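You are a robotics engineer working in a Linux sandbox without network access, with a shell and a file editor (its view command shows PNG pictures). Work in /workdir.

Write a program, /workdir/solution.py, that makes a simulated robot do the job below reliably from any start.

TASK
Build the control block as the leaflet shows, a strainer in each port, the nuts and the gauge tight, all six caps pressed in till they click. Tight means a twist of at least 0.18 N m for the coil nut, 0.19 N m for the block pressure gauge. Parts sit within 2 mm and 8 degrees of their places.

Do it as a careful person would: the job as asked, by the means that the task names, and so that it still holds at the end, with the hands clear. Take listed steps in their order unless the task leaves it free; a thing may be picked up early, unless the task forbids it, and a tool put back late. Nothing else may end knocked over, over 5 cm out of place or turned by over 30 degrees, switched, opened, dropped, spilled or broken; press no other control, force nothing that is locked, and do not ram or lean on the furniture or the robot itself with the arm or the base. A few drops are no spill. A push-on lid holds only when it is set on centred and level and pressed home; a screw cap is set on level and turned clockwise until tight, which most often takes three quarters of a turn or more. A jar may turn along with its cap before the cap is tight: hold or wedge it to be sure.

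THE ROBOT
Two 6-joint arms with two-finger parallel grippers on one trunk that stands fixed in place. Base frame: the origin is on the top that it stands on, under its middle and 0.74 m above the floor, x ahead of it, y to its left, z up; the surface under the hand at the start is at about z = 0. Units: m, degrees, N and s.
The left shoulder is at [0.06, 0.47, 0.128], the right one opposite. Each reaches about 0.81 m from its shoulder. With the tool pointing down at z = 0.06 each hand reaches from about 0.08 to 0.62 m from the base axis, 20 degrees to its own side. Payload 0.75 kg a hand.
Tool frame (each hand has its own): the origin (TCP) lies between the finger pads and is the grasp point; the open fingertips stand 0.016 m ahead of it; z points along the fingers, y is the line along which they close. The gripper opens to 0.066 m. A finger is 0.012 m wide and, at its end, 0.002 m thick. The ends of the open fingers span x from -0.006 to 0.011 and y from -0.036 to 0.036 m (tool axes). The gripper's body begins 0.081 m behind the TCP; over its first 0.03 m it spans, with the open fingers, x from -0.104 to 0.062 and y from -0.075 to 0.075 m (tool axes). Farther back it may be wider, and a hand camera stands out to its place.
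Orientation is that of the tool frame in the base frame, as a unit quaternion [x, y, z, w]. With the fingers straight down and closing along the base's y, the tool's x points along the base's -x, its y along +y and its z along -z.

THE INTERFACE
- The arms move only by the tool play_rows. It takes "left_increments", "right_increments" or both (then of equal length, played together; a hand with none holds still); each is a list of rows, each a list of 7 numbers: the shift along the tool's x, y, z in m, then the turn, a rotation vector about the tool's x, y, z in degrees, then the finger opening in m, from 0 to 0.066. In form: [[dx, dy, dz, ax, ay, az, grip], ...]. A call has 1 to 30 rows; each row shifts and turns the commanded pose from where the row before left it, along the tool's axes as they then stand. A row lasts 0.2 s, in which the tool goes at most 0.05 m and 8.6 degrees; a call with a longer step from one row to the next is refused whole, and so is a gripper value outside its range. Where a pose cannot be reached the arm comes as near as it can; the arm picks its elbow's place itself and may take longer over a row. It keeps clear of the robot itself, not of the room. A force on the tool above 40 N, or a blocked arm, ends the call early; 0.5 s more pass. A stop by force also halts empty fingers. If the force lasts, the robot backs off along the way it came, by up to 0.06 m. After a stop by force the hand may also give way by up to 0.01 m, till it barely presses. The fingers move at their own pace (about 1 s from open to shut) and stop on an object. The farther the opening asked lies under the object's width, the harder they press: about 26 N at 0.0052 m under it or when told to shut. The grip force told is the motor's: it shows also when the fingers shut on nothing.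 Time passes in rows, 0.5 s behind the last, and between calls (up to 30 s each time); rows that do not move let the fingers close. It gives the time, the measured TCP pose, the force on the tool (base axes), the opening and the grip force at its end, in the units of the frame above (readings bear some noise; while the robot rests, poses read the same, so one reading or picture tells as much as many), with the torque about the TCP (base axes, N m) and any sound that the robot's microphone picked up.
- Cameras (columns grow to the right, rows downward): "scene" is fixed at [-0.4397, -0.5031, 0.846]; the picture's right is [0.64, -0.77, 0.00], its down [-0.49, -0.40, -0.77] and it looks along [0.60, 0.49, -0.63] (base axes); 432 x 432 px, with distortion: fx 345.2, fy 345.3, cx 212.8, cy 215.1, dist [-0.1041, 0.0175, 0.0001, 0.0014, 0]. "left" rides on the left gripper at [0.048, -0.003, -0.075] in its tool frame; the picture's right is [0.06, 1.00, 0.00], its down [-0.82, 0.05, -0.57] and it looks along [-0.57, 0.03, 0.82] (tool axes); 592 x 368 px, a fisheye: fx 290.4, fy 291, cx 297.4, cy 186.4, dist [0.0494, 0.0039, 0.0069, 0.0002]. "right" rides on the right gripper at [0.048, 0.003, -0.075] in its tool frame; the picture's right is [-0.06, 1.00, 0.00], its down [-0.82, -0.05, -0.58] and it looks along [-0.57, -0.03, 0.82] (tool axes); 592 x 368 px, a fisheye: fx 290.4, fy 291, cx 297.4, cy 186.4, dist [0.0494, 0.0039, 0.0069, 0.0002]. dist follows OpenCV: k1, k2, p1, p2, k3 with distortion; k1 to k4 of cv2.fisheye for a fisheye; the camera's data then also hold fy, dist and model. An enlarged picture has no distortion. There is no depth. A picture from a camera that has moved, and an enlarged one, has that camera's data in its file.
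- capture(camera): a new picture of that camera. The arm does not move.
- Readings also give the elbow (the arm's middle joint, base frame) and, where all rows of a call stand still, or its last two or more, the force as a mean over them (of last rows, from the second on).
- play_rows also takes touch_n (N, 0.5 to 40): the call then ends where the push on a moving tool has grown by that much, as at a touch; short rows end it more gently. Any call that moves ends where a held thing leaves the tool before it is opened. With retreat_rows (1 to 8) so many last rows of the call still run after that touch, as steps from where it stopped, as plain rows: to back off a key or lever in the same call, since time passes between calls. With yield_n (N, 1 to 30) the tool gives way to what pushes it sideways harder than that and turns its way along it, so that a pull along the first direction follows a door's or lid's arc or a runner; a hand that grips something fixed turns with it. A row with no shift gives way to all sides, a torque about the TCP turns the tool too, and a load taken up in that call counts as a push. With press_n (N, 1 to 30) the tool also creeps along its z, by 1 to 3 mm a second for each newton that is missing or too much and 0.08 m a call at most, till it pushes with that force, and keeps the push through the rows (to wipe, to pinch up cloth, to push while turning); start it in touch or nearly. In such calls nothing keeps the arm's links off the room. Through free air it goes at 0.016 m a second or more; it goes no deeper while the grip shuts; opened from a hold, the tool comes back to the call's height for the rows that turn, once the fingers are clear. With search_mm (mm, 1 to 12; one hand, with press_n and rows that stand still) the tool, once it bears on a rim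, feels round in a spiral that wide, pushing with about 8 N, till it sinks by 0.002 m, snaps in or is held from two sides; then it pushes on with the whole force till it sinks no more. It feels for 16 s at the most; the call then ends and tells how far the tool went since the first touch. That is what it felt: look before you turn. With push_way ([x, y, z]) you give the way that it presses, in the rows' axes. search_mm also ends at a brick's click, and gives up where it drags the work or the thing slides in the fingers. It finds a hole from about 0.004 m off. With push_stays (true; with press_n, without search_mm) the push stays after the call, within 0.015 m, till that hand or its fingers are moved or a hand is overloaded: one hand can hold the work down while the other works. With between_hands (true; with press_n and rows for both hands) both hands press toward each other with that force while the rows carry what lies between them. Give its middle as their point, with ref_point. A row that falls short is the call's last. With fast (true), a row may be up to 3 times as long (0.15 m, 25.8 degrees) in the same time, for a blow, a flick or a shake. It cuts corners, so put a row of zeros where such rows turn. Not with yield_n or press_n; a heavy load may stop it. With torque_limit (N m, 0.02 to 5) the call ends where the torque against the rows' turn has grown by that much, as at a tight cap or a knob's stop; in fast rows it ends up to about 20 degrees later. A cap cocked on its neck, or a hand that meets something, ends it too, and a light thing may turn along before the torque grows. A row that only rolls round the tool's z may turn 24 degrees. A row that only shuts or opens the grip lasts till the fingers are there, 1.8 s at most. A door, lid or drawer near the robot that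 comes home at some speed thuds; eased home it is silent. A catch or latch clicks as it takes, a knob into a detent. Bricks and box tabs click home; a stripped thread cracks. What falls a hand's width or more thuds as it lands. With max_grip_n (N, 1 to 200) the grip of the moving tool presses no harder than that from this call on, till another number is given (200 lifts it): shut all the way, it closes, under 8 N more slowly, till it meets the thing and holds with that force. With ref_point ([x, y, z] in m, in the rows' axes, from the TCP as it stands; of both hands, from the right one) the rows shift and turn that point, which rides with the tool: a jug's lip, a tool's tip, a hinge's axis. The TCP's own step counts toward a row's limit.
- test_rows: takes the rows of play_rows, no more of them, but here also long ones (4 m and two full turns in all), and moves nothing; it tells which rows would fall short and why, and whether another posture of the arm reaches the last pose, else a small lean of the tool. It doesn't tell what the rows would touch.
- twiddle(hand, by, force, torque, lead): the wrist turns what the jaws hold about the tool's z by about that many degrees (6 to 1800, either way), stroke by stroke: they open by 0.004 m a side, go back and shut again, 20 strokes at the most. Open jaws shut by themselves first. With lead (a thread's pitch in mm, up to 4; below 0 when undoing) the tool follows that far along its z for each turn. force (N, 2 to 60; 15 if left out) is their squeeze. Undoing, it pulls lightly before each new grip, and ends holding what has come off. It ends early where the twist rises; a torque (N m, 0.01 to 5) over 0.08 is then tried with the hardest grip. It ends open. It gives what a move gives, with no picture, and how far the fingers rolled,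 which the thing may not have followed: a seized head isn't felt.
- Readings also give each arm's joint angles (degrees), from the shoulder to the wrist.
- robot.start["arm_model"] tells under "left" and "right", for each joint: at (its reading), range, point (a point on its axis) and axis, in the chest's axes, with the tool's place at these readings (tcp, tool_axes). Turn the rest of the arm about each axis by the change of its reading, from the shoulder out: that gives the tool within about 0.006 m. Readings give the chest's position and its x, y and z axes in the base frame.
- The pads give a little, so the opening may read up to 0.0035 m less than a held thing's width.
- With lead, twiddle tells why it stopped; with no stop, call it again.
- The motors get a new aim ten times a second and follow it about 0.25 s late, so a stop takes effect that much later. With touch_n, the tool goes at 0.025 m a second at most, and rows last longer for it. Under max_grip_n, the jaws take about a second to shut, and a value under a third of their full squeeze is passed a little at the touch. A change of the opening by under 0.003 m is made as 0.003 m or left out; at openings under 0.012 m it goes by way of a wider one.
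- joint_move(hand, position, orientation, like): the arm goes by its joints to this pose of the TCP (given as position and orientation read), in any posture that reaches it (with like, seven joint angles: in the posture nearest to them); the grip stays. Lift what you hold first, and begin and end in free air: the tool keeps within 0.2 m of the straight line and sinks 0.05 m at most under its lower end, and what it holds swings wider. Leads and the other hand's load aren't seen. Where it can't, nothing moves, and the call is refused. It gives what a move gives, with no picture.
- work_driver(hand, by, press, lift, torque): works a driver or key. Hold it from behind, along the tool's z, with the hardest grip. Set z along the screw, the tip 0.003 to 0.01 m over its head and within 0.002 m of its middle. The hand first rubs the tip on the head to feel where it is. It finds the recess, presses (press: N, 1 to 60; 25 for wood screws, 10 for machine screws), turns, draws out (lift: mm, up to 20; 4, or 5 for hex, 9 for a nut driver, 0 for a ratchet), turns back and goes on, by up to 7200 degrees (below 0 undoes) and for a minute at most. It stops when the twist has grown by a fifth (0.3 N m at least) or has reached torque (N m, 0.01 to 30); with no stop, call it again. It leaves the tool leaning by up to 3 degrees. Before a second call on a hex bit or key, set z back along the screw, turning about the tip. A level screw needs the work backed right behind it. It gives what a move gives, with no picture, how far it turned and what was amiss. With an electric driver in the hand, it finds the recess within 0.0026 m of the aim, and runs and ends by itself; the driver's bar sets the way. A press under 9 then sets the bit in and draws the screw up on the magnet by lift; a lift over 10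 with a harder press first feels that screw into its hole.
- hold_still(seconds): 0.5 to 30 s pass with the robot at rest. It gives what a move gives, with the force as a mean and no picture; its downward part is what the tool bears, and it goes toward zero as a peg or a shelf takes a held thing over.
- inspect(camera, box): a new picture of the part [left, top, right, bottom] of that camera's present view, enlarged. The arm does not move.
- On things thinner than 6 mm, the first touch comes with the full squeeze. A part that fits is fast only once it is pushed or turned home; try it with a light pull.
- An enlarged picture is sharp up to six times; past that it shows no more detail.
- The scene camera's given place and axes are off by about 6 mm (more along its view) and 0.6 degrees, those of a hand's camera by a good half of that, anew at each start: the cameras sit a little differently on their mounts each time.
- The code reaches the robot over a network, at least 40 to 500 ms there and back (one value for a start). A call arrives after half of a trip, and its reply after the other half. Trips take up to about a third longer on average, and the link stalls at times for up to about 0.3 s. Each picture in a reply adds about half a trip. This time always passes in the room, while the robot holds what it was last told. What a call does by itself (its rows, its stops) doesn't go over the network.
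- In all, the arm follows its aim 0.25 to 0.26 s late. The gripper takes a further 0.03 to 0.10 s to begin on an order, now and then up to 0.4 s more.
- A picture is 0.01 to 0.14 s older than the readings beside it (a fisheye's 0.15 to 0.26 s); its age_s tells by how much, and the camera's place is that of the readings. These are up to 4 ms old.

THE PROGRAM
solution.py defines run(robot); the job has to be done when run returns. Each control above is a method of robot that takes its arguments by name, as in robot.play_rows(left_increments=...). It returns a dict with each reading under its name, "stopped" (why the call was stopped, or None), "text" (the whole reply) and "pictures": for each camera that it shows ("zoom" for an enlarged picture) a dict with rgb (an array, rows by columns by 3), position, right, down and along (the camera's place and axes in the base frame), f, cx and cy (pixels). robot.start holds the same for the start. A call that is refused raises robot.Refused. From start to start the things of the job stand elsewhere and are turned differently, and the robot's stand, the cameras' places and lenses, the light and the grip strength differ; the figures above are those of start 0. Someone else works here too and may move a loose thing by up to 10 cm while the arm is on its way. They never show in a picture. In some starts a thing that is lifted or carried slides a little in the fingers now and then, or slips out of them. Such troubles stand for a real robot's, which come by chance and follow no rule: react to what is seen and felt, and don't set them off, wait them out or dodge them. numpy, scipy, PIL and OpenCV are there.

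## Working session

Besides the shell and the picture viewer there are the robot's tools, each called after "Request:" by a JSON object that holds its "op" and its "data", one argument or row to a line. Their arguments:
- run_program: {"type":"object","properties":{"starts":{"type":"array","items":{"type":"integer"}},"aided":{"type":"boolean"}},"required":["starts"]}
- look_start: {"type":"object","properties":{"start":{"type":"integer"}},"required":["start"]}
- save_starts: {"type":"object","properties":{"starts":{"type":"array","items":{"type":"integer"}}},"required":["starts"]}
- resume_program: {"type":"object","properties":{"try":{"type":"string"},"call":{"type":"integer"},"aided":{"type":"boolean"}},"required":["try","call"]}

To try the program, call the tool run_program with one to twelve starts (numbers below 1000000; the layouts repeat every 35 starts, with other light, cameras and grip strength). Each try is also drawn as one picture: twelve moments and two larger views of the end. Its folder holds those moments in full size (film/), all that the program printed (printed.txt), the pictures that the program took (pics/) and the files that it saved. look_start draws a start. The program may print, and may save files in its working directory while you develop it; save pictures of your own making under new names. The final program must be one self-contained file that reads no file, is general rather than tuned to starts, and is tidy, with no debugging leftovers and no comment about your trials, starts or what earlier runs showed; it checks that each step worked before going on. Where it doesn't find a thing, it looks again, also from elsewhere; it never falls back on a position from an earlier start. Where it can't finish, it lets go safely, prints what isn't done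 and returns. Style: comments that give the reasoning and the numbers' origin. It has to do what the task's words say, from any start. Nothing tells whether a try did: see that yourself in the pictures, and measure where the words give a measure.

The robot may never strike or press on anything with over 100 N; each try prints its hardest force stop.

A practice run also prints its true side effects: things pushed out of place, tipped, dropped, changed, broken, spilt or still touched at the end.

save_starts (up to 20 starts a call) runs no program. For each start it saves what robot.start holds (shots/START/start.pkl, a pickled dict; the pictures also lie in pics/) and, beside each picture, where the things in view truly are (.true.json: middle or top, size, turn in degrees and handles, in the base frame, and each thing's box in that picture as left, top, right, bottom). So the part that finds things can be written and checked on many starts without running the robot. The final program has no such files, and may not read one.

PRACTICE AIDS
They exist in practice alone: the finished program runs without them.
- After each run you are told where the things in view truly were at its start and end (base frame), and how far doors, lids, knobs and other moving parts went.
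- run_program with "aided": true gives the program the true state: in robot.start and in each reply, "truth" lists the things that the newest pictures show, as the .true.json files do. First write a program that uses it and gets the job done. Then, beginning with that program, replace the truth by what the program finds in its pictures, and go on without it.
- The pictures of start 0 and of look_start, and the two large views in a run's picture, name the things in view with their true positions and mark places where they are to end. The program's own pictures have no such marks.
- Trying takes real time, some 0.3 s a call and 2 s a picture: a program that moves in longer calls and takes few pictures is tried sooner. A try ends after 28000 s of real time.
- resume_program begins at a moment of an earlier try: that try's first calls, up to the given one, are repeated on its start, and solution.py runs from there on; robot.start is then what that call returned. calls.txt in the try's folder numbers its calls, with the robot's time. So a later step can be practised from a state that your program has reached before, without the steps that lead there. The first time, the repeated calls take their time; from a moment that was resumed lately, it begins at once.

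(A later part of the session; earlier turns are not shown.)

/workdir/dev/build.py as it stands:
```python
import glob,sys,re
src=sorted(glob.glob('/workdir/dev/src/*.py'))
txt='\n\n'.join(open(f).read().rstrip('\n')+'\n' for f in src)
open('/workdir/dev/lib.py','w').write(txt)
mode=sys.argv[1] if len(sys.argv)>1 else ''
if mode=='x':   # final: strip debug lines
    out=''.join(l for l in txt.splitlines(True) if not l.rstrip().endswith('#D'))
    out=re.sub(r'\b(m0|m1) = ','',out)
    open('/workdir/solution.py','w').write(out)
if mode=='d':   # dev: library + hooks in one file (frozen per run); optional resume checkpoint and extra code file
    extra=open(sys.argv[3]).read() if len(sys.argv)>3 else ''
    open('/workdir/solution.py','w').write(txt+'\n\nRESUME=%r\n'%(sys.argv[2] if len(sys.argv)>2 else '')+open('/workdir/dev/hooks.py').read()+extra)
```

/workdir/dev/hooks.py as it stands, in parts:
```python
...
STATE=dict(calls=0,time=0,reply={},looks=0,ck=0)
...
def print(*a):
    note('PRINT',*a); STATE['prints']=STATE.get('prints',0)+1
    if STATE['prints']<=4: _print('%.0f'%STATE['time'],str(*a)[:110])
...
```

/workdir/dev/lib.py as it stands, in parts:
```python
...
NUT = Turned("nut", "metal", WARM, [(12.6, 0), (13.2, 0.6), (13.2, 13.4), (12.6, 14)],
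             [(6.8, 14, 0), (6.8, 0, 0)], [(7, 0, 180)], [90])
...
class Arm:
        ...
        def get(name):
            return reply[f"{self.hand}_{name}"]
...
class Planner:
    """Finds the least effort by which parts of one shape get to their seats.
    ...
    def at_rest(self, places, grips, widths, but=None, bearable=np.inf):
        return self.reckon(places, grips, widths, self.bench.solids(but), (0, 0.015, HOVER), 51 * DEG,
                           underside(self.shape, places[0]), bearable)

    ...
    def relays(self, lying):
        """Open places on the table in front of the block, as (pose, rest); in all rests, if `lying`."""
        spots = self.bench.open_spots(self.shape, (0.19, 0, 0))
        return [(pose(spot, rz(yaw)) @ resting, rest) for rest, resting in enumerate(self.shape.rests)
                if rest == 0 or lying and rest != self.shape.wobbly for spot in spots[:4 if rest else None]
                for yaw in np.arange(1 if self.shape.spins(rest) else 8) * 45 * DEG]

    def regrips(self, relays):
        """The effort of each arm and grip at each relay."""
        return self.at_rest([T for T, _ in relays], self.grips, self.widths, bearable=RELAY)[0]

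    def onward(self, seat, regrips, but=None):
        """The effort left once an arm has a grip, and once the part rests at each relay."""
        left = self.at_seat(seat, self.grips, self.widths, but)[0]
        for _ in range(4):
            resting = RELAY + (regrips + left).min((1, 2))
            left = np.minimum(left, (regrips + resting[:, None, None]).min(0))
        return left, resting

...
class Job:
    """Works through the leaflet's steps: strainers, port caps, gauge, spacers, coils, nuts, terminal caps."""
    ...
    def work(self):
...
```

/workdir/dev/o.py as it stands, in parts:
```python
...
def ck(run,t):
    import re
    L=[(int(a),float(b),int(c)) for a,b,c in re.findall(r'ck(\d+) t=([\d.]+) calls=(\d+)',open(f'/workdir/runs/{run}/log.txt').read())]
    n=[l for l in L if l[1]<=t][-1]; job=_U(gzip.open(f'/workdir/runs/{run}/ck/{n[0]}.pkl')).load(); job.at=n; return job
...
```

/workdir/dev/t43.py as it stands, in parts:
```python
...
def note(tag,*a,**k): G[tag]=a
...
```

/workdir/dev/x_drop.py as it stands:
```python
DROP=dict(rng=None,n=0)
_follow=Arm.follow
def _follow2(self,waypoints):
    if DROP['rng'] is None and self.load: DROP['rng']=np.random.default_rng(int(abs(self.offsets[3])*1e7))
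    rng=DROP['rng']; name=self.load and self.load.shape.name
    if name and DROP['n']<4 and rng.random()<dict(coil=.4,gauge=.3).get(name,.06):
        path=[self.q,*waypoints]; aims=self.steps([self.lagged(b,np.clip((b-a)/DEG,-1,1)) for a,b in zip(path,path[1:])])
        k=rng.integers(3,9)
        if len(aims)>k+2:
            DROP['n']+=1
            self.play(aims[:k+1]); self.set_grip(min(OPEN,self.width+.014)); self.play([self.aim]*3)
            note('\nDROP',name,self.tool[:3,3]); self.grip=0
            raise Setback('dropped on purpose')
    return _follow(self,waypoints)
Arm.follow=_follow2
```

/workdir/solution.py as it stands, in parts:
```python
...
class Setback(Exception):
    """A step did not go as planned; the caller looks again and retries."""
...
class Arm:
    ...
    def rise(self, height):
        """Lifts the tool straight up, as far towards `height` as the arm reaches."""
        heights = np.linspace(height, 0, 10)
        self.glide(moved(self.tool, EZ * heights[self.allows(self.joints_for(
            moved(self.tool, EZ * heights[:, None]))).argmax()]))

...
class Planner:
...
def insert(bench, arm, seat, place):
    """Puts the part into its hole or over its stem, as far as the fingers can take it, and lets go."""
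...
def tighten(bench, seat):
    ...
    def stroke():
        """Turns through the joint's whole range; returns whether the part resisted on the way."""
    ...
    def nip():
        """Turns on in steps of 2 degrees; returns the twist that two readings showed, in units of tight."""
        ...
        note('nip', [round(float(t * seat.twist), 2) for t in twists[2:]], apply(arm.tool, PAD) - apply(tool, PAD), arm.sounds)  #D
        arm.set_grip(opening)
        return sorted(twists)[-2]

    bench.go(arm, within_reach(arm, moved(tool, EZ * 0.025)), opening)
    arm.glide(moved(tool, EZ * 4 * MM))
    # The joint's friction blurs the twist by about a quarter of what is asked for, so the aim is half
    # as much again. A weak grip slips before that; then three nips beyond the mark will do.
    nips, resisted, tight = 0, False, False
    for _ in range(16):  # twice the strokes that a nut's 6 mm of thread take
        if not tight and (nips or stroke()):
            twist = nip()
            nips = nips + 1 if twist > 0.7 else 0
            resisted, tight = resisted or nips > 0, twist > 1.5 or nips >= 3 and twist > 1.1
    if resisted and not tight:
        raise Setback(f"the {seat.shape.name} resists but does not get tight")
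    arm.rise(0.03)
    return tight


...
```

```bash
cd /workdir && grep "PICK\|PRINT\|FLIP\|TO \|FINISH" runs/037_start20/log.txt | cut -c1-100 | head -20; cd dev && python3 - <<'EOF'
from o import *
job=ck('034_start20',816); b=job.bench
parts=[p for p in b.loose if p.shape is NUT]
for p in parts: p.T=p.T@NUT.flip
pl=Planner(b,NUT)
print(len(pl.grips))
for lying in (False,True):
    rel=pl.relays(lying); rg=pl.regrips(rel)
    left,resting=pl.onward(job.seats[NUT][0],rg,parts[0])
    c,_=pl.at_rest(parts[0].T[None],pl.grips,pl.widths,parts[0])
    print(lying,len(rel),np.round(left[1],1),np.round(c[0,1],1),(c[0]+left).min())
EOF
```

```text
   0 FLIPPED in the map 
 820 PRINT nut: no grip gets one to its place
 820 PICK nut 2 right [203.4 0.5 7.0] rest0 lean0 w26 e1
 838 TO seat [343.7 -66.7] lean0
 858 FINISH nut
1007 PRINT nut: no grip gets one to its place
1007 PICK nut 1 left [196.0 367.6 7.0] rest0 lean10 w26 e1
1021 TO seat [344.0 -1.7] lean10
1037 FINISH nut
1206 PRINT nut: no grip gets one to its place
1206 PICK nut 0 left [219.1 -42.9 7.0] rest0 lean10 w26 e1
1228 TO seat [344.3 63.3] lean10
1241 FINISH nut
1414 PICK terminal cap 1 right [477.1 -411.5 9.5] rest1 lean45 w19 e12
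1438 TO rest0 [190.0 -80.0] lean45
1455 PICK terminal cap 0 left [189.5 -79.7 12.0] rest0 lean20 w19 e3
1480 TO seat [312.6 64.4] lean20
1506 FINISH terminal cap
1506 PICK terminal cap 1 right [447.7 -228.8 9.5] rest1 lean10 w24 e18
1532 TO rest1 [198.5 71.5] lean0
42
False 7 [inf inf inf inf inf inf inf inf inf inf inf inf 8.8 7.5 2.2 1.5 5.8 5.7 5.8 1.5 2.2 7.5 inf inf inf inf inf inf inf inf inf inf inf inf inf inf inf 7.9 9.5 inf inf inf] [0.1 0.4 1.  1.8 inf inf inf inf inf inf inf inf inf inf inf inf inf inf inf inf inf inf inf inf inf inf inf inf inf inf 3.9 1.8 1.  0.4 0.1 0.  3.8 inf inf 2.6 inf inf] inf
True 39 [ inf  inf  inf 19.2 17.  16.3 16.  15.6 15.5 15.6 16.  16.7  8.8  7.5  2.2  1.5  5.8  5.7  5.8  1.5  2.2  7.5 17.7 16.7 16.  15.6 15.6 15.7 16.  16.3 17.5  inf  inf  inf  inf  inf 18.6  7.9  9.5
 19.8 15.5 15.5] [0.1 0.4 1.  1.8 inf inf inf inf inf inf inf inf inf inf inf inf inf inf inf inf inf inf inf inf inf inf inf inf inf inf 3.9 1.8 1.  0.4 0.1 0.  3.8 inf inf 2.6 inf inf] 20.40654736185516
```

```bash
cd /workdir && cat > dev/x_flip.py <<'EOF'

def experiment(job):
    _advance, _relays = Job.advance, Planner.relays
    def advance(self, seats, setbacks):
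        if seats[0].shape is NUT and not STATE.get('flipped'):
            STATE['flipped'] = True
            for part in self.bench.loose:
                if part.shape is NUT:
                    part.T = part.T @ NUT.flip
            note('FLIPPED in the map')
        return _advance(self, seats, setbacks)
    def relays(self, lying):
        parts = self.bench.loose + [a.load for a in self.bench.arms if a.load]
        return _relays(self, lying or any(p.shape is NUT and p.rest == 0 and (p.T[2, 2] < -0.9 or p not in self.bench.loose) for p in parts) and self.shape is NUT)
    Job.advance, Planner.relays = advance, relays
    job.work()
EOF
python3 dev/build.py d /workdir/runs/034_start20/ck/27.pkl dev/x_flip.py
```

```text
(no output)
```

Request:
{"op": "resume_program", "data": {
  "try": "034_start20",
  "call": 461,
  "aided": true
}}

```text
start 20: the program ran to its end; ended at 3178 s after 1277 calls; force stops 0; side effects: none; picture: runs/038_start20/film.png
truly, at the start (base frame, m): coil spacer middle [0.082, 0.22, 0.005], turned 160.0 degrees; valve coil middle [0.413, -0.031, 0.022], turned 22.0 degrees; port strainer middle [0.433, -0.148, 0.011], turned 123.0 degrees; coil spacer middle [0.281, 0.164, 0.005], turned 56.0 degrees; valve coil middle [0.216, 0.151, 0.022], turned -152.0 degrees; port strainer middle [0.219, -0.113, 0.011], turned -2.0 degrees; coil spacer middle [0.405, 0.098, 0.005], turned -6.0 degrees; valve coil middle [0.175, 0.261, 0.022], turned -3.0 degrees; port strainer middle [0.144, -0.36, 0.011], turned 70.0 degrees; coil nut middle [0.205, 0.002, 0.007], turned -92.0 degrees; terminal cap middle [0.137, -0.137, 0.01], turned 164.0 degrees; block port cap middle [0.143, -0.285, 0.012], turned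 -167.0 degrees; coil nut middle [0.221, -0.042, 0.007], turned 179.0 degrees; terminal cap middle [0.479, -0.41, 0.01], turned 139.0 degrees; block port cap middle [0.289, -0.434, 0.012], turned 41.0 degrees; coil nut middle [0.195, 0.369, 0.007], turned -97.0 degrees
truly, at the end (base frame, m): coil spacer middle [0.345, 0.065, 0.07], turned 77.0 degrees; valve coil middle [0.333, -0.065, 0.096], turned -90.0 degrees; valve coil middle [0.333, 0.066, 0.096], turned -96.0 degrees; valve coil middle [0.333, 0.0, 0.096], turned -90.0 degrees; coil nut middle [0.345, 0.0, 0.125], turned 86.0 degrees; terminal cap middle [0.313, 0.0, 0.106], turned -161.0 degrees; block port cap middle [0.284, 0.032, 0.061], turned -47.0 degrees; coil nut middle [0.345, -0.065, 0.125], turned -15.0 degrees; terminal cap middle [0.313, 0.068, 0.106], turned -117.0 degrees; block port cap middle [0.284, -0.033, 0.061], turned -169.0 degrees; coil nut middle [0.345, 0.065, 0.125], turned -36.0 degrees; terminal cap middle [0.313, -0.065, 0.106], turned -26.0 degrees; block port cap middle [0.284, -0.098, 0.061], turned 30.0 degrees; block pressure gauge middle [0.345, -0.132, 0.069], turned -152.0 degrees; strainer carrier middle [0.36, -0.33, 0.008], turned -90.0 degrees
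1225 nut: it spins without getting tight
1941 nut: it spins without getting tight
2569 nut: it spins without getting tight
2589 nut: the fingers did not shut on the nut as they should
done [3, 3, 1, 3, 3, 3, 3] setbacks 4 sim 3177 real 2382 cpu 72
```

```bash
cd /workdir && grep -v "  ck\| hold \| stroke \|^$" runs/038_start20/log.txt | awk '$1+0>1215 && $1+0<1420 || $1+0>2560 && $1+0<2720' | cut -c1-130; grep "PICK\|PRINT\|TO \|FINISH" runs/038_start20/log.txt | awk '$1+0>1930 && $1+0<2150' | cut -c1-100
```

```text
1225 seat#12 93/0.68 [-0.2 0.3 1.3 -0.0 0.0 -0.0]
1225 PRINT nut: it spins without getting tight
1225 PICK nut 2 left [343.5 -66.4 127.0] rest-1 lean50 w26 e21
1236 confirm#13 110/0.81 [0.5 0.3 -0.3 0.0 0.6 0.0] 
1246 grasp [-0.7 -0.7 1.5] 2 [-0.6 -0.5 0.9] 2 w25.9/26.4
1249 exam#14 88/0.65 [1.5 -0.8 -0.4 0.2 -0.6 0.4] n0
1249 TO rest1 [134.9 75.1] lean39
1260 exam#15 93/0.68 [0.5 0.9 -0.6 -0.0 0.5 -0.0] n0
1266 lower [-0.1 0.6 0.0] 2 0.2°
1267 rested [-0.4 0.5 -0.6 -0.0 0.2 0.1]
1271 PICK nut 1 left [130.1 79.2 13.2] rest1 lean50 w26 e11
1282 confirm#17 111/0.81 [1.0 2.3 1.3 0.0 0.0 0.1] new
1289 grasp [-0.2 -0.1 0.5] 1 [-0.3 -0.7 0.8] 1 w25.5/26.4
1292 exam#18 78/0.60 [0.7 -0.5 -2.0 0.8 1.4 1.1] n0
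1292 TO seat [344.0 -1.7] lean39
1299 exam#19 83/0.63 [0.6 -0.7 -0.4 -0.2 -2.0 -0.2] n0
1305 lower [-0.1 -0.5 0.2] 3 0.2°
1307 peck [0.1 0.3 -1.3] [-0.0 0.2 -2.7]
1309 down [0.2 -0.1 5.6] 0.6
1313 seat#20 91/0.69 [0.2 0.0 6.5 -0.0 0.0 -0.0]
1313 FINISH nut
2569 seat#66 99/0.73 [0.0 -0.2 1.3 -0.0 0.0 -0.0]
2569 PRINT nut: it spins without getting tight
2569 PICK nut 2 left [343.7 -66.9 127.0] rest-1 lean50 w26 e21
2580 confirm#67 132/0.97 [-0.8 0.1 -1.5 -0.3 0.5 -0.0] 
2589 grasp [0.5 0.1 -0.2] 2 [0.3 0.4 -0.6] 1 w35.4/26.4
2589 PRINT nut: the fingers did not shut on the nut as they should
2592 PICK nut 2 right [342.9 -66.8 125.5] rest-1 lean50 w26 e21
2602 confirm#68 132/0.96 [0.2 -0.7 0.0 -0.0 -0.1 -0.0] 
2613 grasp [-0.0 0.4 0.9] 2 [-0.6 -0.4 -1.1] 2 w25.8/26.4
2616 exam#69 106/0.78 [-0.1 -0.2 0.9 -0.0 -0.6 0.1] n0
2616 TO rest1 [190.0 -87.0] lean41
2624 exam#70 116/0.85 [-1.8 0.2 -0.1 0.0 0.3 -0.1] n0
2627 lower [-0.7 1.1 1.2] 1 0.3°
2628 rested [0.7 0.7 0.1 -0.4 0.0 0.0]
2632 PICK nut 2 right [190.7 -79.9 13.2] rest1 lean40 w26 e12
2641 confirm#72 111/0.80 [4.7 0.9 2.1 -0.0 0.0 -0.3] new
2648 grasp [0.4 0.3 -0.3] 1 [0.0 -0.3 0.5] 1 w25.6/26.4
2651 exam#73 120/0.88 [0.6 -0.1 -2.2 -0.0 0.3 0.1] n0
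2651 TO rest0 [130.0 40.0] lean50
2658 exam#74 120/0.88 [1.0 0.4 -1.2 0.0 -0.1 -0.0] n0
2661 lower [0.6 1.2 -1.2] 1 0.4°
2662 rested [0.5 -1.7 4.3 -0.6 -0.4 -0.0]
2666 PICK nut 2 right [130.4 41.7 7.0] rest0 lean0 w26 e1
2673 confirm#76 115/0.85 [-1.2 1.1 1.2 -0.0 0.0 -0.0] new
2680 grasp [0.6 -0.7 -0.1] 1 [-0.2 -0.3 -0.3] 1 w25.5/26.4
2682 exam#77 83/0.61 [0.5 0.0 -0.9 0.1 0.4 -0.0] n0
2682 TO seat [343.7 -66.7] lean0
2686 exam#78 89/0.65 [0.1 -0.3 0.3 -0.1 -0.0 -0.0] n0
2689 lower [0.4 -0.1 -0.3] 1 0.2°
2691 peck [0.8 -0.3 -0.2] [-0.6 0.2 -3.5]
2692 down [-0.5 0.2 5.5] 0.5
2695 seat#79 96/0.71 [-0.4 0.1 6.0 0.0 -0.0 -0.0]
2695 FINISH nut
1941 PRINT nut: it spins without getting tight
1941 PICK nut 2 left [344.0 63.2 127.2] rest-1 lean50 w26 e21
1956 TO rest1 [134.9 75.1] lean40
1976 PICK nut 0 left [130.0 79.8 13.2] rest1 lean50 w26 e11
1996 TO rest0 [150.0 180.0] lean39
2011 PICK nut 0 left [150.3 180.1 7.0] rest0 lean0 w26 e1
2024 TO seat [344.3 63.3] lean0
2042 FINISH nut
```

```bash
cd /workdir && python3 - <<'EOF'
import sys
sys.path.insert(0,'dev'); from ed import sub
sub('80','''    nips, resisted, tight = 0, False, False
    for _ in range(16):  # twice the strokes that a nut's 6 mm of thread take
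        if not tight and (nips or stroke()):
            twist = nip()
            nips = nips + 1 if twist > 0.7 else 0
            resisted, tight = resisted or nips > 0, twist > 1.5 or nips >= 3 and twist > 1.1
    if resisted and not tight:
        raise Setback(f"the {seat.shape.name} resists but does not get tight")
    arm.rise(0.03)
    return tight''','''    nips, resisted = 0, False
    for _ in range(16):  # twice the strokes that a nut's 6 mm of thread take
        if nips or stroke():
            twist = nip()
            nips = nips + 1 if twist > 0.7 else 0
            resisted = resisted or nips > 0
            if twist > 1.5 or nips >= 3 and twist > 1.1:
                arm.rise(0.03)
                return True
    if resisted:
        raise Setback(f"the {seat.shape.name} resists but does not get tight")
    arm.rise(0.03)
    return False''')
EOF
python3 dev/build.py x && python3 dev/lint.py solution.py && cp solution.py tmp/solution_v9.py && rm -rf dev/src_v9 && cp -r dev/src dev/src_v9
sed -e 's/dict(coil=.4,gauge=.3).get(name,.06)/dict(coil=.12,gauge=.2,nut=.25).get(name,.1)/' -e "s/DROP\['n'\]<4/DROP['n']<4 and DROP.get(name,0)<1/" -e "s/DROP\['n'\]+=1/DROP['n']+=1; DROP[name]=1/" dev/x_drop.py > dev/x_drop2.py; cat dev/x_drop2.py | sed -n 5,11p; python3 dev/build.py d "" dev/x_drop2.py
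```

```text
    rng=DROP['rng']; name=self.load and self.load.shape.name
    if name and DROP['n']<4 and DROP.get(name,0)<1 and rng.random()<dict(coil=.12,gauge=.2,nut=.25).get(name,.1):
        path=[self.q,*waypoints]; aims=self.steps([self.lagged(b,np.clip((b-a)/DEG,-1,1)) for a,b in zip(path,path[1:])])
        k=rng.integers(3,9)
        if len(aims)>k+2:
            DROP['n']+=1; DROP[name]=1
            self.play(aims[:k+1]); self.set_grip(min(OPEN,self.width+.014)); self.play([self.aim]*3)
```

Request:
{"op": "run_program", "data": {
  "starts": [200,203,206,209,212,215,218,221,224,227,230,233],
  "aided": true
}}

```text
start 200: the program ran to its end; ended at 4686 s after 2287 calls; force stops 0; side effects: cb nut2 on the floor; picture: runs/039_start200/film.png
truly, at the start (base frame, m): coil spacer middle [0.158, 0.059, 0.005], turned 126.0 degrees; valve coil middle [0.425, 0.239, 0.022], turned 77.0 degrees; port strainer middle [0.399, 0.051, 0.011], turned 76.0 degrees; coil spacer middle [0.171, 0.278, 0.005], turned 103.0 degrees; valve coil middle [0.324, 0.367, 0.022], turned -151.0 degrees; port strainer middle [0.172, -0.234, 0.011], turned 20.0 degrees; coil spacer middle [0.146, 0.356, 0.005], turned 176.0 degrees; valve coil middle [0.228, 0.544, 0.022], turned -94.0 degrees; port strainer middle [0.393, -0.236, 0.011], turned -11.0 degrees; coil nut middle [0.206, 0.415, 0.007], turned 159.0 degrees; terminal cap middle [0.216, 0.142, 0.01], turned -43.0 degrees; block port cap middle [0.423, -0.07, 0.012], turned 54.0 degrees; coil nut middle [0.381, 0.465, 0.007], turned 128.0 degrees; terminal cap middle [0.178, -0.086, 0.01], turned 115.0 degrees; block port cap middle [0.326, -0.389, 0.012], turned -41.0 degrees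; coil nut middle [0.145, 0.182, 0.007], turned -46.0 degrees
truly, at the end (base frame, m): coil spacer middle [0.345, 0.035, 0.07], turned -123.0 degrees; valve coil middle [0.333, 0.1, 0.096], turned -90.0 degrees; port strainer middle [0.284, 0.133, 0.036], turned -169.0 degrees; coil spacer middle [0.345, 0.1, 0.07], turned 103.0 degrees; valve coil middle [0.333, 0.035, 0.096], turned -90.0 degrees; port strainer middle [0.284, 0.003, 0.036], turned -178.0 degrees; coil spacer middle [0.345, 0.165, 0.07], turned 56.0 degrees; valve coil middle [0.333, 0.165, 0.096], turned -90.0 degrees; port strainer middle [0.284, 0.067, 0.036], turned -103.0 degrees; coil nut middle [0.345, 0.165, 0.125], turned -62.0 degrees; terminal cap middle [0.235, 0.164, 0.01], turned 38.0 degrees; block port cap middle [0.284, 0.067, 0.061], turned -55.0 degrees; coil nut middle [0.345, 0.1, 0.125], turned -34.0 degrees; terminal cap middle [0.178, -0.086, 0.01], turned 115.0 degrees; block port cap middle [0.284, 0.002, 0.061], turned -60.0 degrees; coil nut middle [1.242, 0.684, -0.726], turned -152.0 degrees
732 coil: dropped on purpose
881 nut: it is not seen in its place
1049 nut: dropped on purpose
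1234 nut: one is nowhere to be seen
done [3, 3, 1, 3, 3, 2, 0] setbacks 23 sim 4686 real 3977 cpu 264

start 203: the program ran to its end; ended at 2153 s after 1113 calls; force stops 0; side effects: none; picture: runs/039_start203/film.png
truly, at the start (base frame, m): coil spacer middle [0.18, 0.125, 0.005], turned 29.0 degrees; valve coil middle [0.424, 0.086, 0.022], turned -97.0 degrees; port strainer middle [0.213, -0.308, 0.011], turned -127.0 degrees; coil spacer middle [0.064, 0.266, 0.005], turned -9.0 degrees; valve coil middle [0.283, 0.326, 0.022], turned 165.0 degrees; port strainer middle [0.143, -0.001, 0.011], turned 136.0 degrees; coil spacer middle [0.138, 0.269, 0.005], turned -2.0 degrees; valve coil middle [0.368, 0.481, 0.022], turned 6.0 degrees; port strainer middle [0.184, 0.075, 0.011], turned -74.0 degrees; coil nut middle [0.312, 0.401, 0.007], turned 116.0 degrees; terminal cap middle [0.224, -0.02, 0.01], turned -101.0 degrees; block port cap middle [0.284, -0.138, 0.012], turned 28.0 degrees; coil nut middle [0.223, 0.206, 0.007], turned 53.0 degrees; terminal cap middle [0.222, -0.121, 0.01], turned 73.0 degrees; block port cap middle [0.183, -0.228, 0.012], turned -93.0 degrees; coil nut middle [0.061, 0.141, 0.007], turned 76.0 degrees
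truly, at the end (base frame, m): coil spacer middle [0.345, 0.165, 0.07], turned 50.0 degrees; valve coil middle [0.333, 0.165, 0.096], turned -90.0 degrees; port strainer middle [0.284, 0.003, 0.036], turned -169.0 degrees; coil spacer middle [0.345, 0.1, 0.07], turned 90.0 degrees; valve coil middle [0.333, 0.036, 0.096], turned -91.0 degrees; port strainer middle [0.284, 0.067, 0.036], turned 162.0 degrees; coil spacer middle [0.345, 0.035, 0.07], turned 107.0 degrees; valve coil middle [0.334, 0.1, 0.096], turned -91.0 degrees; port strainer middle [0.284, 0.133, 0.036], turned -85.0 degrees; coil nut middle [0.345, 0.1, 0.125], turned -126.0 degrees; terminal cap middle [0.314, 0.1, 0.106], turned 7.0 degrees; block port cap middle [0.284, 0.002, 0.061], turned 18.0 degrees; coil nut middle [0.345, 0.165, 0.125], turned 84.0 degrees; terminal cap middle [0.313, 0.165, 0.106], turned 8.0 degrees; block port cap middle [0.284, 0.067, 0.061], turned -42.0 degrees; coil nut middle [0.345, 0.035, 0.125], turned -38.0 degrees
830 coil: stopped in row 9 (left hand): the held thing left the tool; the commanded pose is now the measured one
910 coil: stopped in row 5 (left hand): the held thing left the tool; the commanded pose is now the measured one
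1192 nut: dropped on purpose
done [3, 3, 1, 3, 3, 3, 3] setbacks 3 sim 2153 real 2060 cpu 84

start 206: the program ran to its end; ended at 2103 s after 1145 calls; force stops 0; side effects: none; picture: runs/039_start206/film.png
truly, at the start (base frame, m): coil spacer middle [0.177, -0.064, 0.005], turned 0.0 degrees; valve coil middle [0.161, 0.33, 0.022], turned 43.0 degrees; port strainer middle [0.351, -0.039, 0.011], turned 22.0 degrees; coil spacer middle [0.36, 0.01, 0.005], turned -39.0 degrees; valve coil middle [0.307, 0.435, 0.022], turned -64.0 degrees; port strainer middle [0.354, -0.158, 0.011], turned -159.0 degrees; coil spacer middle [0.266, 0.203, 0.005], turned -64.0 degrees; valve coil middle [0.184, 0.129, 0.022], turned 3.0 degrees; port strainer middle [0.197, -0.11, 0.011], turned 137.0 degrees; coil nut middle [0.069, 0.043, 0.007], turned 170.0 degrees; block port cap middle [0.167, -0.261, 0.012], turned 124.0 degrees; coil nut middle [0.159, 0.258, 0.007], turned -115.0 degrees; terminal cap middle [0.109, -0.029, 0.01], turned -58.0 degrees; block port cap middle [0.135, -0.141, 0.012], turned -83.0 degrees; coil nut middle [0.38, 0.375, 0.007], turned -179.0 degrees; terminal cap middle [0.132, -0.08, 0.01], turned 123.0 degrees
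truly, at the end (base frame, m): coil spacer middle [0.295, 0.115, 0.07], turned -4.0 degrees; valve coil middle [0.283, -0.015, 0.096], turned -90.0 degrees; port strainer middle [0.234, 0.082, 0.036], turned -56.0 degrees; coil spacer middle [0.295, -0.015, 0.07], turned -168.0 degrees; valve coil middle [0.283, 0.116, 0.096], turned -96.0 degrees; port strainer middle [0.234, -0.047, 0.036], turned -153.0 degrees; coil spacer middle [0.295, 0.05, 0.07], turned -144.0 degrees; valve coil middle [0.283, 0.05, 0.096], turned -90.0 degrees; port strainer middle [0.234, 0.018, 0.036], turned 161.0 degrees; coil nut middle [0.295, 0.115, 0.125], turned 11.0 degrees; terminal cap middle [0.263, 0.118, 0.106], turned -44.0 degrees; block port cap middle [0.234, 0.017, 0.061], turned -26.0 degrees; coil nut middle [0.295, 0.05, 0.125], turned -66.0 degrees; terminal cap middle [0.263, 0.05, 0.106], turned -116.0 degrees; block port cap middle [0.234, -0.048, 0.061], turned -3.0 degrees; coil nut middle [0.295, -0.015, 0.125], turned -103.0 degrees
384 port cap: no free way for the arm
1015 nut: dropped on purpose
1347 nut: it spins without getting tight
1795 terminal cap: dropped on purpose
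done [3, 3, 1, 3, 3, 3, 3] setbacks 4 sim 2103 real 2127 cpu 82

start 209: the program ran to its end; ended at 2125 s after 1261 calls; force stops 0; side effects: none; picture: runs/039_start209/film.png
truly, at the start (base frame, m): coil spacer middle [0.209, 0.156, 0.005], turned -169.0 degrees; valve coil middle [0.18, 0.05, 0.022], turned 28.0 degrees; port strainer middle [0.415, -0.162, 0.011], turned 11.0 degrees; coil spacer middle [0.074, 0.193, 0.005], turned 100.0 degrees; valve coil middle [0.367, 0.33, 0.022], turned 36.0 degrees; port strainer middle [0.172, -0.046, 0.011], turned 87.0 degrees; coil spacer middle [0.418, 0.173, 0.005], turned -164.0 degrees; valve coil middle [0.276, 0.172, 0.022], turned -148.0 degrees; port strainer middle [0.217, -0.255, 0.011], turned -20.0 degrees; coil nut middle [0.37, 0.237, 0.007], turned -71.0 degrees; terminal cap middle [0.244, 0.005, 0.01], turned 91.0 degrees; block port cap middle [0.104, -0.328, 0.012], turned 70.0 degrees; coil nut middle [0.15, 0.158, 0.007], turned 59.0 degrees; terminal cap middle [0.09, -0.136, 0.01], turned 35.0 degrees; block port cap middle [0.384, -0.5, 0.012], turned -48.0 degrees; coil nut middle [0.494, 0.302, 0.007], turned -47.0 degrees
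truly, at the end (base frame, m): coil spacer middle [0.345, -0.065, 0.07], turned 107.0 degrees; valve coil middle [0.333, -0.064, 0.096], turned -95.0 degrees; port strainer middle [0.284, -0.098, 0.036], turned -12.0 degrees; valve coil middle [0.334, 0.065, 0.096], turned -90.0 degrees; port strainer middle [0.284, -0.033, 0.036], turned 10.0 degrees; coil spacer middle [0.345, 0.0, 0.07], turned -144.0 degrees; valve coil middle [0.333, 0.001, 0.096], turned -91.0 degrees; port strainer middle [0.284, 0.032, 0.036], turned 11.0 degrees; coil nut middle [0.345, -0.065, 0.125], turned -104.0 degrees; terminal cap middle [0.313, 0.001, 0.106], turned -110.0 degrees; block port cap middle [0.284, 0.032, 0.061], turned -157.0 degrees; coil nut middle [0.345, 0.065, 0.125], turned 1.0 degrees; terminal cap middle [0.313, -0.063, 0.106], turned 17.0 degrees; block port cap middle [0.284, -0.033, 0.061], turned -128.0 degrees; coil nut middle [0.345, 0.0, 0.125], turned -38.0 degrees; terminal cap middle [0.314, 0.065, 0.106], turned 147.0 degrees
429 gauge: dropped on purpose
771 coil: dropped on purpose
1250 nut: dropped on purpose
1572 nut: it spins without getting tight
done [3, 3, 1, 3, 3, 3, 3] setbacks 5 sim 2125 real 2129 cpu 92

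start 212: the program ran to its end; ended at 2246 s after 1289 calls; force stops 0; side effects: none; picture: runs/039_start212/film.png
truly, at the start (base frame, m): coil spacer middle [0.081, 0.049, 0.005], turned 117.0 degrees; valve coil middle [0.352, 0.28, 0.022], turned -152.0 degrees; port strainer middle [0.413, 0.119, 0.011], turned -99.0 degrees; coil spacer middle [0.216, 0.096, 0.005], turned 148.0 degrees; valve coil middle [0.252, 0.368, 0.022], turned 60.0 degrees; port strainer middle [0.138, 0.073, 0.011], turned 159.0 degrees; coil spacer middle [0.27, 0.535, 0.005], turned 59.0 degrees; valve coil middle [0.433, 0.523, 0.022], turned 19.0 degrees; port strainer middle [0.447, -0.064, 0.011], turned -7.0 degrees; coil nut middle [0.238, 0.189, 0.007], turned -116.0 degrees; terminal cap middle [0.422, 0.059, 0.01], turned -38.0 degrees; block port cap middle [0.401, -0.089, 0.012], turned -136.0 degrees; coil nut middle [0.264, 0.305, 0.007], turned 172.0 degrees; terminal cap middle [0.225, -0.119, 0.01], turned 1.0 degrees; block port cap middle [0.113, -0.241, 0.012], turned -104.0 degrees; coil nut middle [0.127, 0.279, 0.007], turned 157.0 degrees
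truly, at the end (base frame, m): coil spacer middle [0.346, 0.1, 0.07], turned -155.0 degrees; valve coil middle [0.334, 0.035, 0.096], turned -90.0 degrees; port strainer middle [0.284, 0.133, 0.036], turned 149.0 degrees; coil spacer middle [0.345, 0.165, 0.07], turned 137.0 degrees; valve coil middle [0.334, 0.1, 0.096], turned -90.0 degrees; port strainer middle [0.284, 0.068, 0.036], turned -60.0 degrees; coil spacer middle [0.345, 0.035, 0.07], turned -62.0 degrees; valve coil middle [0.333, 0.165, 0.096], turned -90.0 degrees; port strainer middle [0.284, 0.002, 0.036], turned -15.0 degrees; coil nut middle [0.345, 0.165, 0.125], turned -91.0 degrees; terminal cap middle [0.313, 0.165, 0.106], turned 11.0 degrees; block port cap middle [0.284, 0.067, 0.061], turned 114.0 degrees; coil nut middle [0.345, 0.035, 0.125], turned 4.0 degrees; terminal cap middle [0.314, 0.035, 0.106], turned -180.0 degrees; block port cap middle [0.284, 0.002, 0.061], turned 46.0 degrees; coil nut middle [0.345, 0.1, 0.125], turned -65.0 degrees
446 port cap: dropped on purpose
474 port cap: the fingers did not shut on the port cap as they should
488 port cap: the fingers did not shut on the port cap as they should
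504 port cap: the fingers did not shut on the port cap as they should
done [3, 3, 1, 3, 3, 3, 3] setbacks 14 sim 2246 real 2084 cpu 107

start 215: the program ran to its end; ended at 1912 s after 1021 calls; force stops 0; side effects: none; picture: runs/039_start215/film.png
truly, at the start (base frame, m): coil spacer middle [0.337, 0.327, 0.005], turned -21.0 degrees; valve coil middle [0.091, 0.212, 0.022], turned -95.0 degrees; port strainer middle [0.427, -0.219, 0.011], turned -174.0 degrees; coil spacer middle [0.336, 0.469, 0.005], turned -118.0 degrees; valve coil middle [0.159, 0.281, 0.022], turned -178.0 degrees; port strainer middle [0.39, -0.316, 0.011], turned -22.0 degrees; coil spacer middle [0.364, 0.22, 0.005], turned 103.0 degrees; valve coil middle [0.023, 0.291, 0.022], turned -60.0 degrees; port strainer middle [0.085, -0.046, 0.011], turned 95.0 degrees; coil nut middle [0.147, -0.064, 0.007], turned -4.0 degrees; terminal cap middle [0.16, 0.145, 0.01], turned -164.0 degrees; block port cap middle [0.147, -0.136, 0.012], turned 167.0 degrees; coil nut middle [0.362, 0.107, 0.007], turned 72.0 degrees; terminal cap middle [0.163, -0.329, 0.01], turned 168.0 degrees; block port cap middle [-0.018, -0.145, 0.012], turned 29.0 degrees; coil nut middle [0.472, 0.404, 0.007], turned -89.0 degrees
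truly, at the end (base frame, m): coil spacer middle [0.295, 0.115, 0.07], turned -91.0 degrees; valve coil middle [0.283, -0.015, 0.096], turned -91.0 degrees; port strainer middle [0.234, 0.083, 0.036], turned -150.0 degrees; coil spacer middle [0.295, -0.015, 0.07], turned 31.0 degrees; valve coil middle [0.284, 0.05, 0.096], turned -90.0 degrees; port strainer middle [0.234, -0.048, 0.036], turned 14.0 degrees; coil spacer middle [0.295, 0.05, 0.07], turned -118.0 degrees; valve coil middle [0.283, 0.115, 0.096], turned -90.0 degrees; port strainer middle [0.234, 0.017, 0.036], turned 119.0 degrees; coil nut middle [0.295, -0.015, 0.125], turned -80.0 degrees; terminal cap middle [0.264, 0.05, 0.106], turned -35.0 degrees; block port cap middle [0.234, 0.018, 0.061], turned -21.0 degrees; coil nut middle [0.295, 0.05, 0.125], turned -129.0 degrees; terminal cap middle [0.263, -0.015, 0.106], turned -9.0 degrees; block port cap middle [0.234, -0.048, 0.061], turned -51.0 degrees; coil nut middle [0.295, 0.115, 0.125], turned -138.0 degrees
256 strainer: dropped on purpose
done [3, 3, 1, 3, 3, 3, 3] setbacks 1 sim 1912 real 1854 cpu 70

start 218: the program ran to its end; ended at 2391 s after 1233 calls; force stops 0; side effects: none; picture: runs/039_start218/film.png
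truly, at the start (base frame, m): coil spacer middle [0.29, 0.455, 0.005], turned 7.0 degrees; valve coil middle [0.277, 0.344, 0.022], turned 21.0 degrees; port strainer middle [0.31, -0.412, 0.011], turned 114.0 degrees; coil spacer middle [0.124, 0.31, 0.005], turned 25.0 degrees; valve coil middle [0.392, 0.214, 0.022], turned 140.0 degrees; port strainer middle [0.183, -0.303, 0.011], turned 100.0 degrees; coil spacer middle [0.344, 0.302, 0.005], turned -161.0 degrees; valve coil middle [0.411, 0.433, 0.022], turned -146.0 degrees; port strainer middle [0.131, -0.304, 0.011], turned 79.0 degrees; coil nut middle [0.188, 0.345, 0.007], turned 179.0 degrees; terminal cap middle [0.402, -0.135, 0.01], turned -80.0 degrees; block port cap middle [0.214, -0.454, 0.012], turned 28.0 degrees; coil nut middle [0.485, 0.286, 0.007], turned -116.0 degrees; terminal cap middle [0.284, -0.248, 0.01], turned -96.0 degrees; block port cap middle [0.199, 0.076, 0.012], turned 163.0 degrees; coil nut middle [0.214, 0.237, 0.007], turned 53.0 degrees
truly, at the end (base frame, m): coil spacer middle [0.345, 0.115, 0.07], turned 87.0 degrees; valve coil middle [0.333, 0.115, 0.096], turned -90.0 degrees; coil spacer middle [0.345, -0.016, 0.07], turned -155.0 degrees; valve coil middle [0.333, 0.05, 0.096], turned -90.0 degrees; coil spacer middle [0.345, 0.05, 0.07], turned -51.0 degrees; valve coil middle [0.334, -0.015, 0.096], turned -91.0 degrees; coil nut middle [0.345, 0.115, 0.125], turned -165.0 degrees; terminal cap middle [0.313, 0.05, 0.106], turned 32.0 degrees; block port cap middle [0.284, -0.048, 0.061], turned -153.0 degrees; coil nut middle [0.345, -0.015, 0.125], turned -29.0 degrees; terminal cap middle [0.313, 0.115, 0.106], turned 104.0 degrees; block port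 cap middle [0.284, 0.082, 0.061], turned -177.0 degrees; coil nut middle [0.345, 0.05, 0.125], turned 50.0 degrees; terminal cap middle [0.314, -0.015, 0.106], turned 57.0 degrees; block port cap middle [0.284, 0.017, 0.061], turned 179.0 degrees; block pressure gauge middle [0.345, -0.082, 0.069], turned -149.0 degrees
795 coil: dropped on purpose
952 nut: dropped on purpose
1677 nut: it spins without getting tight
2007 terminal cap: dropped on purpose
done [3, 3, 1, 3, 3, 3, 3] setbacks 4 sim 2390 real 2243 cpu 91

start 221: the program ran to its end; ended at 1974 s after 1245 calls; force stops 0; side effects: none; picture: runs/039_start221/film.png
truly, at the start (base frame, m): coil spacer middle [0.219, -0.013, 0.005], turned -171.0 degrees; valve coil middle [0.408, 0.09, 0.022], turned 175.0 degrees; port strainer middle [0.406, -0.073, 0.011], turned 119.0 degrees; coil spacer middle [0.39, 0.384, 0.005], turned -126.0 degrees; valve coil middle [0.355, 0.268, 0.022], turned -86.0 degrees; port strainer middle [0.121, -0.329, 0.011], turned -141.0 degrees; coil spacer middle [0.369, 0.455, 0.005], turned 76.0 degrees; valve coil middle [0.22, 0.292, 0.022], turned 147.0 degrees; port strainer middle [0.173, 0.076, 0.011], turned -34.0 degrees; coil nut middle [0.287, 0.256, 0.007], turned -61.0 degrees; terminal cap middle [0.438, -0.236, 0.01], turned 118.0 degrees; block port cap middle [0.104, 0.054, 0.012], turned -142.0 degrees; coil nut middle [0.242, 0.13, 0.007], turned 33.0 degrees; terminal cap middle [0.23, -0.226, 0.01], turned -106.0 degrees; block port cap middle [0.212, -0.112, 0.012], turned 175.0 degrees; coil nut middle [0.27, 0.398, 0.007], turned -87.0 degrees
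truly, at the end (base frame, m): coil spacer middle [0.346, 0.1, 0.07], turned 9.0 degrees; valve coil middle [0.334, 0.1, 0.096], turned -89.0 degrees; port strainer middle [0.284, 0.002, 0.036], turned -58.0 degrees; coil spacer middle [0.346, 0.035, 0.07], turned 83.0 degrees; valve coil middle [0.333, 0.036, 0.096], turned -90.0 degrees; coil spacer middle [0.345, 0.165, 0.069], turned -66.0 degrees; valve coil middle [0.333, 0.165, 0.096], turned -90.0 degrees; port strainer middle [0.284, 0.132, 0.036], turned -13.0 degrees; coil nut middle [0.345, 0.035, 0.125], turned -158.0 degrees; terminal cap middle [0.314, 0.1, 0.106], turned 7.0 degrees; block port cap middle [0.284, 0.133, 0.061], turned -125.0 degrees; coil nut middle [0.345, 0.1, 0.125], turned -108.0 degrees; terminal cap middle [0.313, 0.036, 0.106], turned 11.0 degrees; block port cap middle [0.284, 0.068, 0.061], turned 135.0 degrees; coil nut middle [0.345, 0.165, 0.125], turned 155.0 degrees; terminal cap middle [0.313, 0.165, 0.106], turned -8.0 degrees
359 port cap: dropped on purpose
856 coil: dropped on purpose
876 coil: the coil is not as it was seen before
980 nut: dropped on purpose
done [3, 3, 1, 3, 3, 3, 3] setbacks 9 sim 1974 real 1962 cpu 93

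start 224: the program ran to its end; ended at 1799 s after 1090 calls; force stops 0; side effects: none; picture: runs/039_start224/film.png
truly, at the start (base frame, m): coil spacer middle [0.12, 0.011, 0.005], turned 141.0 degrees; valve coil middle [0.512, 0.344, 0.022], turned -110.0 degrees; port strainer middle [0.034, -0.097, 0.011], turned 156.0 degrees; coil spacer middle [0.169, 0.219, 0.005], turned 74.0 degrees; valve coil middle [0.341, 0.242, 0.022], turned 82.0 degrees; port strainer middle [0.213, -0.105, 0.011], turned 103.0 degrees; coil spacer middle [0.38, 0.44, 0.005], turned 153.0 degrees; valve coil middle [0.364, 0.342, 0.022], turned -142.0 degrees; port strainer middle [0.209, -0.071, 0.011], turned 9.0 degrees; coil nut middle [0.243, 0.205, 0.007], turned 132.0 degrees; terminal cap middle [0.428, 0.138, 0.01], turned 73.0 degrees; block port cap middle [0.17, 0.1, 0.012], turned 20.0 degrees; coil nut middle [0.285, 0.328, 0.007], turned 67.0 degrees; terminal cap middle [0.268, -0.231, 0.01], turned 35.0 degrees; block port cap middle [0.102, -0.206, 0.012], turned 16.0 degrees; coil nut middle [0.042, 0.213, 0.007], turned -123.0 degrees
truly, at the end (base frame, m): coil spacer middle [0.345, -0.015, 0.07], turned -68.0 degrees; valve coil middle [0.334, 0.05, 0.096], turned -90.0 degrees; coil spacer middle [0.345, 0.115, 0.07], turned -53.0 degrees; valve coil middle [0.334, 0.115, 0.096], turned -90.0 degrees; port strainer middle [0.284, 0.017, 0.036], turned -31.0 degrees; coil spacer middle [0.345, 0.05, 0.07], turned 163.0 degrees; valve coil middle [0.333, -0.015, 0.096], turned -91.0 degrees; port strainer middle [0.284, 0.082, 0.036], turned 168.0 degrees; coil nut middle [0.345, -0.015, 0.125], turned 95.0 degrees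; terminal cap middle [0.314, 0.05, 0.106], turned -129.0 degrees; block port cap middle [0.284, 0.082, 0.061], turned 102.0 degrees; coil nut middle [0.345, 0.115, 0.125], turned 137.0 degrees; terminal cap middle [0.313, -0.015, 0.106], turned 156.0 degrees; block port cap middle [0.284, 0.017, 0.061], turned 97.0 degrees; coil nut middle [0.345, 0.05, 0.125], turned 47.0 degrees; terminal cap middle [0.314, 0.115, 0.106], turned 14.0 degrees
652 spacer: dropped on purpose
819 coil: dropped on purpose
1144 nut: dropped on purpose
done [3, 3, 1, 3, 3, 3, 3] setbacks 3 sim 1799 real 1769 cpu 86

start 227: the program ran to its end; ended at 2943 s after 1603 calls; force stops 0; side effects: none; picture: runs/039_start227/film.png
truly, at the start (base frame, m): coil spacer middle [0.213, 0.261, 0.005], turned 68.0 degrees; valve coil middle [0.333, 0.378, 0.022], turned -41.0 degrees; port strainer middle [0.237, 0.151, 0.011], turned 85.0 degrees; coil spacer middle [0.313, 0.536, 0.005], turned 106.0 degrees; valve coil middle [0.417, 0.281, 0.022], turned -110.0 degrees; port strainer middle [0.212, -0.243, 0.011], turned -20.0 degrees; coil spacer middle [0.511, 0.459, 0.005], turned -65.0 degrees; valve coil middle [0.267, 0.458, 0.022], turned 87.0 degrees; port strainer middle [0.235, 0.081, 0.011], turned -53.0 degrees; coil nut middle [0.097, 0.049, 0.007], turned -125.0 degrees; terminal cap middle [0.1, -0.005, 0.01], turned 5.0 degrees; block port cap middle [0.436, 0.107, 0.012], turned -180.0 degrees; coil nut middle [0.145, 0.248, 0.007], turned -149.0 degrees; terminal cap middle [0.259, -0.125, 0.01], turned 57.0 degrees; block port cap middle [0.167, -0.034, 0.012], turned 27.0 degrees; coil nut middle [0.284, 0.309, 0.007], turned -103.0 degrees
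truly, at the end (base frame, m): coil spacer middle [0.344, 0.035, 0.07], turned -152.0 degrees; valve coil middle [0.333, 0.034, 0.096], turned -84.0 degrees; port strainer middle [0.284, 0.133, 0.036], turned 4.0 degrees; coil spacer middle [0.345, 0.1, 0.07], turned -165.0 degrees; valve coil middle [0.334, 0.165, 0.096], turned -90.0 degrees; port strainer middle [0.284, 0.002, 0.036], turned -102.0 degrees; coil spacer middle [0.345, 0.165, 0.07], turned -156.0 degrees; valve coil middle [0.334, 0.1, 0.096], turned -91.0 degrees; port strainer middle [0.284, 0.067, 0.036], turned -80.0 degrees; coil nut middle [0.345, 0.035, 0.125], turned -34.0 degrees; terminal cap middle [0.1, -0.005, 0.01], turned 5.0 degrees; block port cap middle [0.284, 0.068, 0.061], turned 28.0 degrees; coil nut middle [0.309, 0.054, 0.071], turned 6.0 degrees; terminal cap middle [0.259, -0.125, 0.01], turned 57.0 degrees; block port cap middle [0.284, 0.133, 0.061], turned -35.0 degrees; coil nut middle [0.345, 0.1, 0.125], turned -81.0 degrees
371 port cap: dropped on purpose
441 port cap: the fingers did not shut on the port cap as they should
456 port cap: the fingers did not shut on the port cap as they should
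484 port cap: the fingers did not shut on the port cap as they should
done [3, 3, 1, 3, 3, 2, 0] setbacks 37 sim 2943 real 2548 cpu 193

start 230: the program ran to its end; ended at 1675 s after 1072 calls; force stops 0; side effects: none; picture: runs/039_start230/film.png
truly, at the start (base frame, m): coil spacer middle [0.082, 0.22, 0.005], turned 160.0 degrees; valve coil middle [0.413, -0.031, 0.022], turned 22.0 degrees; port strainer middle [0.433, -0.148, 0.011], turned 123.0 degrees; coil spacer middle [0.281, 0.164, 0.005], turned 56.0 degrees; valve coil middle [0.216, 0.151, 0.022], turned -152.0 degrees; port strainer middle [0.219, -0.113, 0.011], turned -2.0 degrees; coil spacer middle [0.405, 0.098, 0.005], turned -6.0 degrees; valve coil middle [0.175, 0.261, 0.022], turned -3.0 degrees; port strainer middle [0.144, -0.36, 0.011], turned 70.0 degrees; coil nut middle [0.205, 0.002, 0.007], turned -92.0 degrees; terminal cap middle [0.137, -0.137, 0.01], turned 164.0 degrees; block port cap middle [0.143, -0.285, 0.012], turned -167.0 degrees; coil nut middle [0.221, -0.042, 0.007], turned 179.0 degrees; terminal cap middle [0.479, -0.41, 0.01], turned 139.0 degrees; block port cap middle [0.289, -0.434, 0.012], turned 41.0 degrees; coil nut middle [0.195, 0.369, 0.007], turned -97.0 degrees
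truly, at the end (base frame, m): coil spacer middle [0.345, -0.065, 0.07], turned 69.0 degrees; valve coil middle [0.333, -0.065, 0.096], turned -90.0 degrees; coil spacer middle [0.345, 0.065, 0.07], turned 16.0 degrees; valve coil middle [0.333, 0.0, 0.096], turned -90.0 degrees; port strainer middle [0.284, 0.032, 0.036], turned 63.0 degrees; coil spacer middle [0.345, 0.0, 0.07], turned 166.0 degrees; valve coil middle [0.334, 0.065, 0.096], turned -91.0 degrees; port strainer middle [0.284, -0.032, 0.036], turned -57.0 degrees; coil nut middle [0.345, 0.065, 0.125], turned -155.0 degrees; terminal cap middle [0.313, -0.065, 0.106], turned -24.0 degrees; block port cap middle [0.284, -0.033, 0.061], turned 63.0 degrees; coil nut middle [0.345, -0.065, 0.125], turned -156.0 degrees; terminal cap middle [0.314, 0.065, 0.106], turned -120.0 degrees; block port cap middle [0.284, 0.032, 0.061], turned 101.0 degrees; coil nut middle [0.345, 0.0, 0.125], turned 18.0 degrees; terminal cap middle [0.313, 0.0, 0.106], turned 167.0 degrees
7 survey: the left hand does not see the block well enough
10 survey: the left hand does not see the block well enough
13 survey: the left hand does not see the block well enough
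15 survey: the left hand does not see the block well enough
done [3, 3, 1, 3, 3, 3, 3] setbacks 9 sim 1675 real 1634 cpu 84

start 233: the program ran to its end; ended at 2523 s after 1472 calls; force stops 0; side effects: none; picture: runs/039_start233/film.png
truly, at the start (base frame, m): coil spacer middle [0.435, 0.111, 0.005], turned 103.0 degrees; valve coil middle [0.107, -0.008, 0.022], turned 29.0 degrees; port strainer middle [0.403, -0.066, 0.011], turned 126.0 degrees; coil spacer middle [0.221, 0.153, 0.005], turned -50.0 degrees; valve coil middle [0.288, 0.173, 0.022], turned -174.0 degrees; port strainer middle [0.17, -0.132, 0.011], turned 78.0 degrees; coil spacer middle [0.168, 0.306, 0.005], turned 147.0 degrees; valve coil middle [0.295, 0.305, 0.022], turned -122.0 degrees; port strainer middle [0.345, -0.461, 0.011], turned -2.0 degrees; coil nut middle [0.182, 0.03, 0.007], turned -61.0 degrees; terminal cap middle [0.43, -0.3, 0.01], turned 51.0 degrees; block port cap middle [0.052, -0.225, 0.012], turned 14.0 degrees; coil nut middle [0.369, 0.366, 0.007], turned 49.0 degrees; terminal cap middle [0.242, -0.043, 0.01], turned 65.0 degrees; block port cap middle [0.216, -0.361, 0.012], turned 5.0 degrees; coil nut middle [0.224, 0.261, 0.007], turned 68.0 degrees
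truly, at the end (base frame, m): coil spacer middle [0.345, 0.0, 0.07], turned 113.0 degrees; valve coil middle [0.334, -0.065, 0.096], turned -90.0 degrees; port strainer middle [0.284, 0.033, 0.036], turned -48.0 degrees; coil spacer middle [0.345, -0.066, 0.07], turned -119.0 degrees; valve coil middle [0.333, 0.0, 0.096], turned -90.0 degrees; port strainer middle [0.284, -0.098, 0.036], turned -87.0 degrees; coil spacer middle [0.345, 0.065, 0.07], turned -136.0 degrees; valve coil middle [0.333, 0.066, 0.096], turned -95.0 degrees; coil nut middle [0.345, 0.0, 0.125], turned 61.0 degrees; terminal cap middle [0.313, 0.067, 0.106], turned -31.0 degrees; block port cap middle [0.284, 0.032, 0.061], turned -85.0 degrees; coil nut middle [0.345, -0.065, 0.125], turned -58.0 degrees; terminal cap middle [0.314, -0.065, 0.106], turned -61.0 degrees; block port cap middle [0.284, -0.098, 0.061], turned 145.0 degrees; coil nut middle [0.345, 0.065, 0.125], turned -64.0 degrees; terminal cap middle [0.313, 0.001, 0.106], turned 164.0 degrees
234 strainer: dropped on purpose
265 strainer: the strainer is not as it was seen before
596 port cap: dropped on purpose
651 port cap: the fingers did not shut on the port cap as they should
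done [3, 3, 1, 3, 3, 3, 3] setbacks 13 sim 2523 real 2452 cpu 133
```

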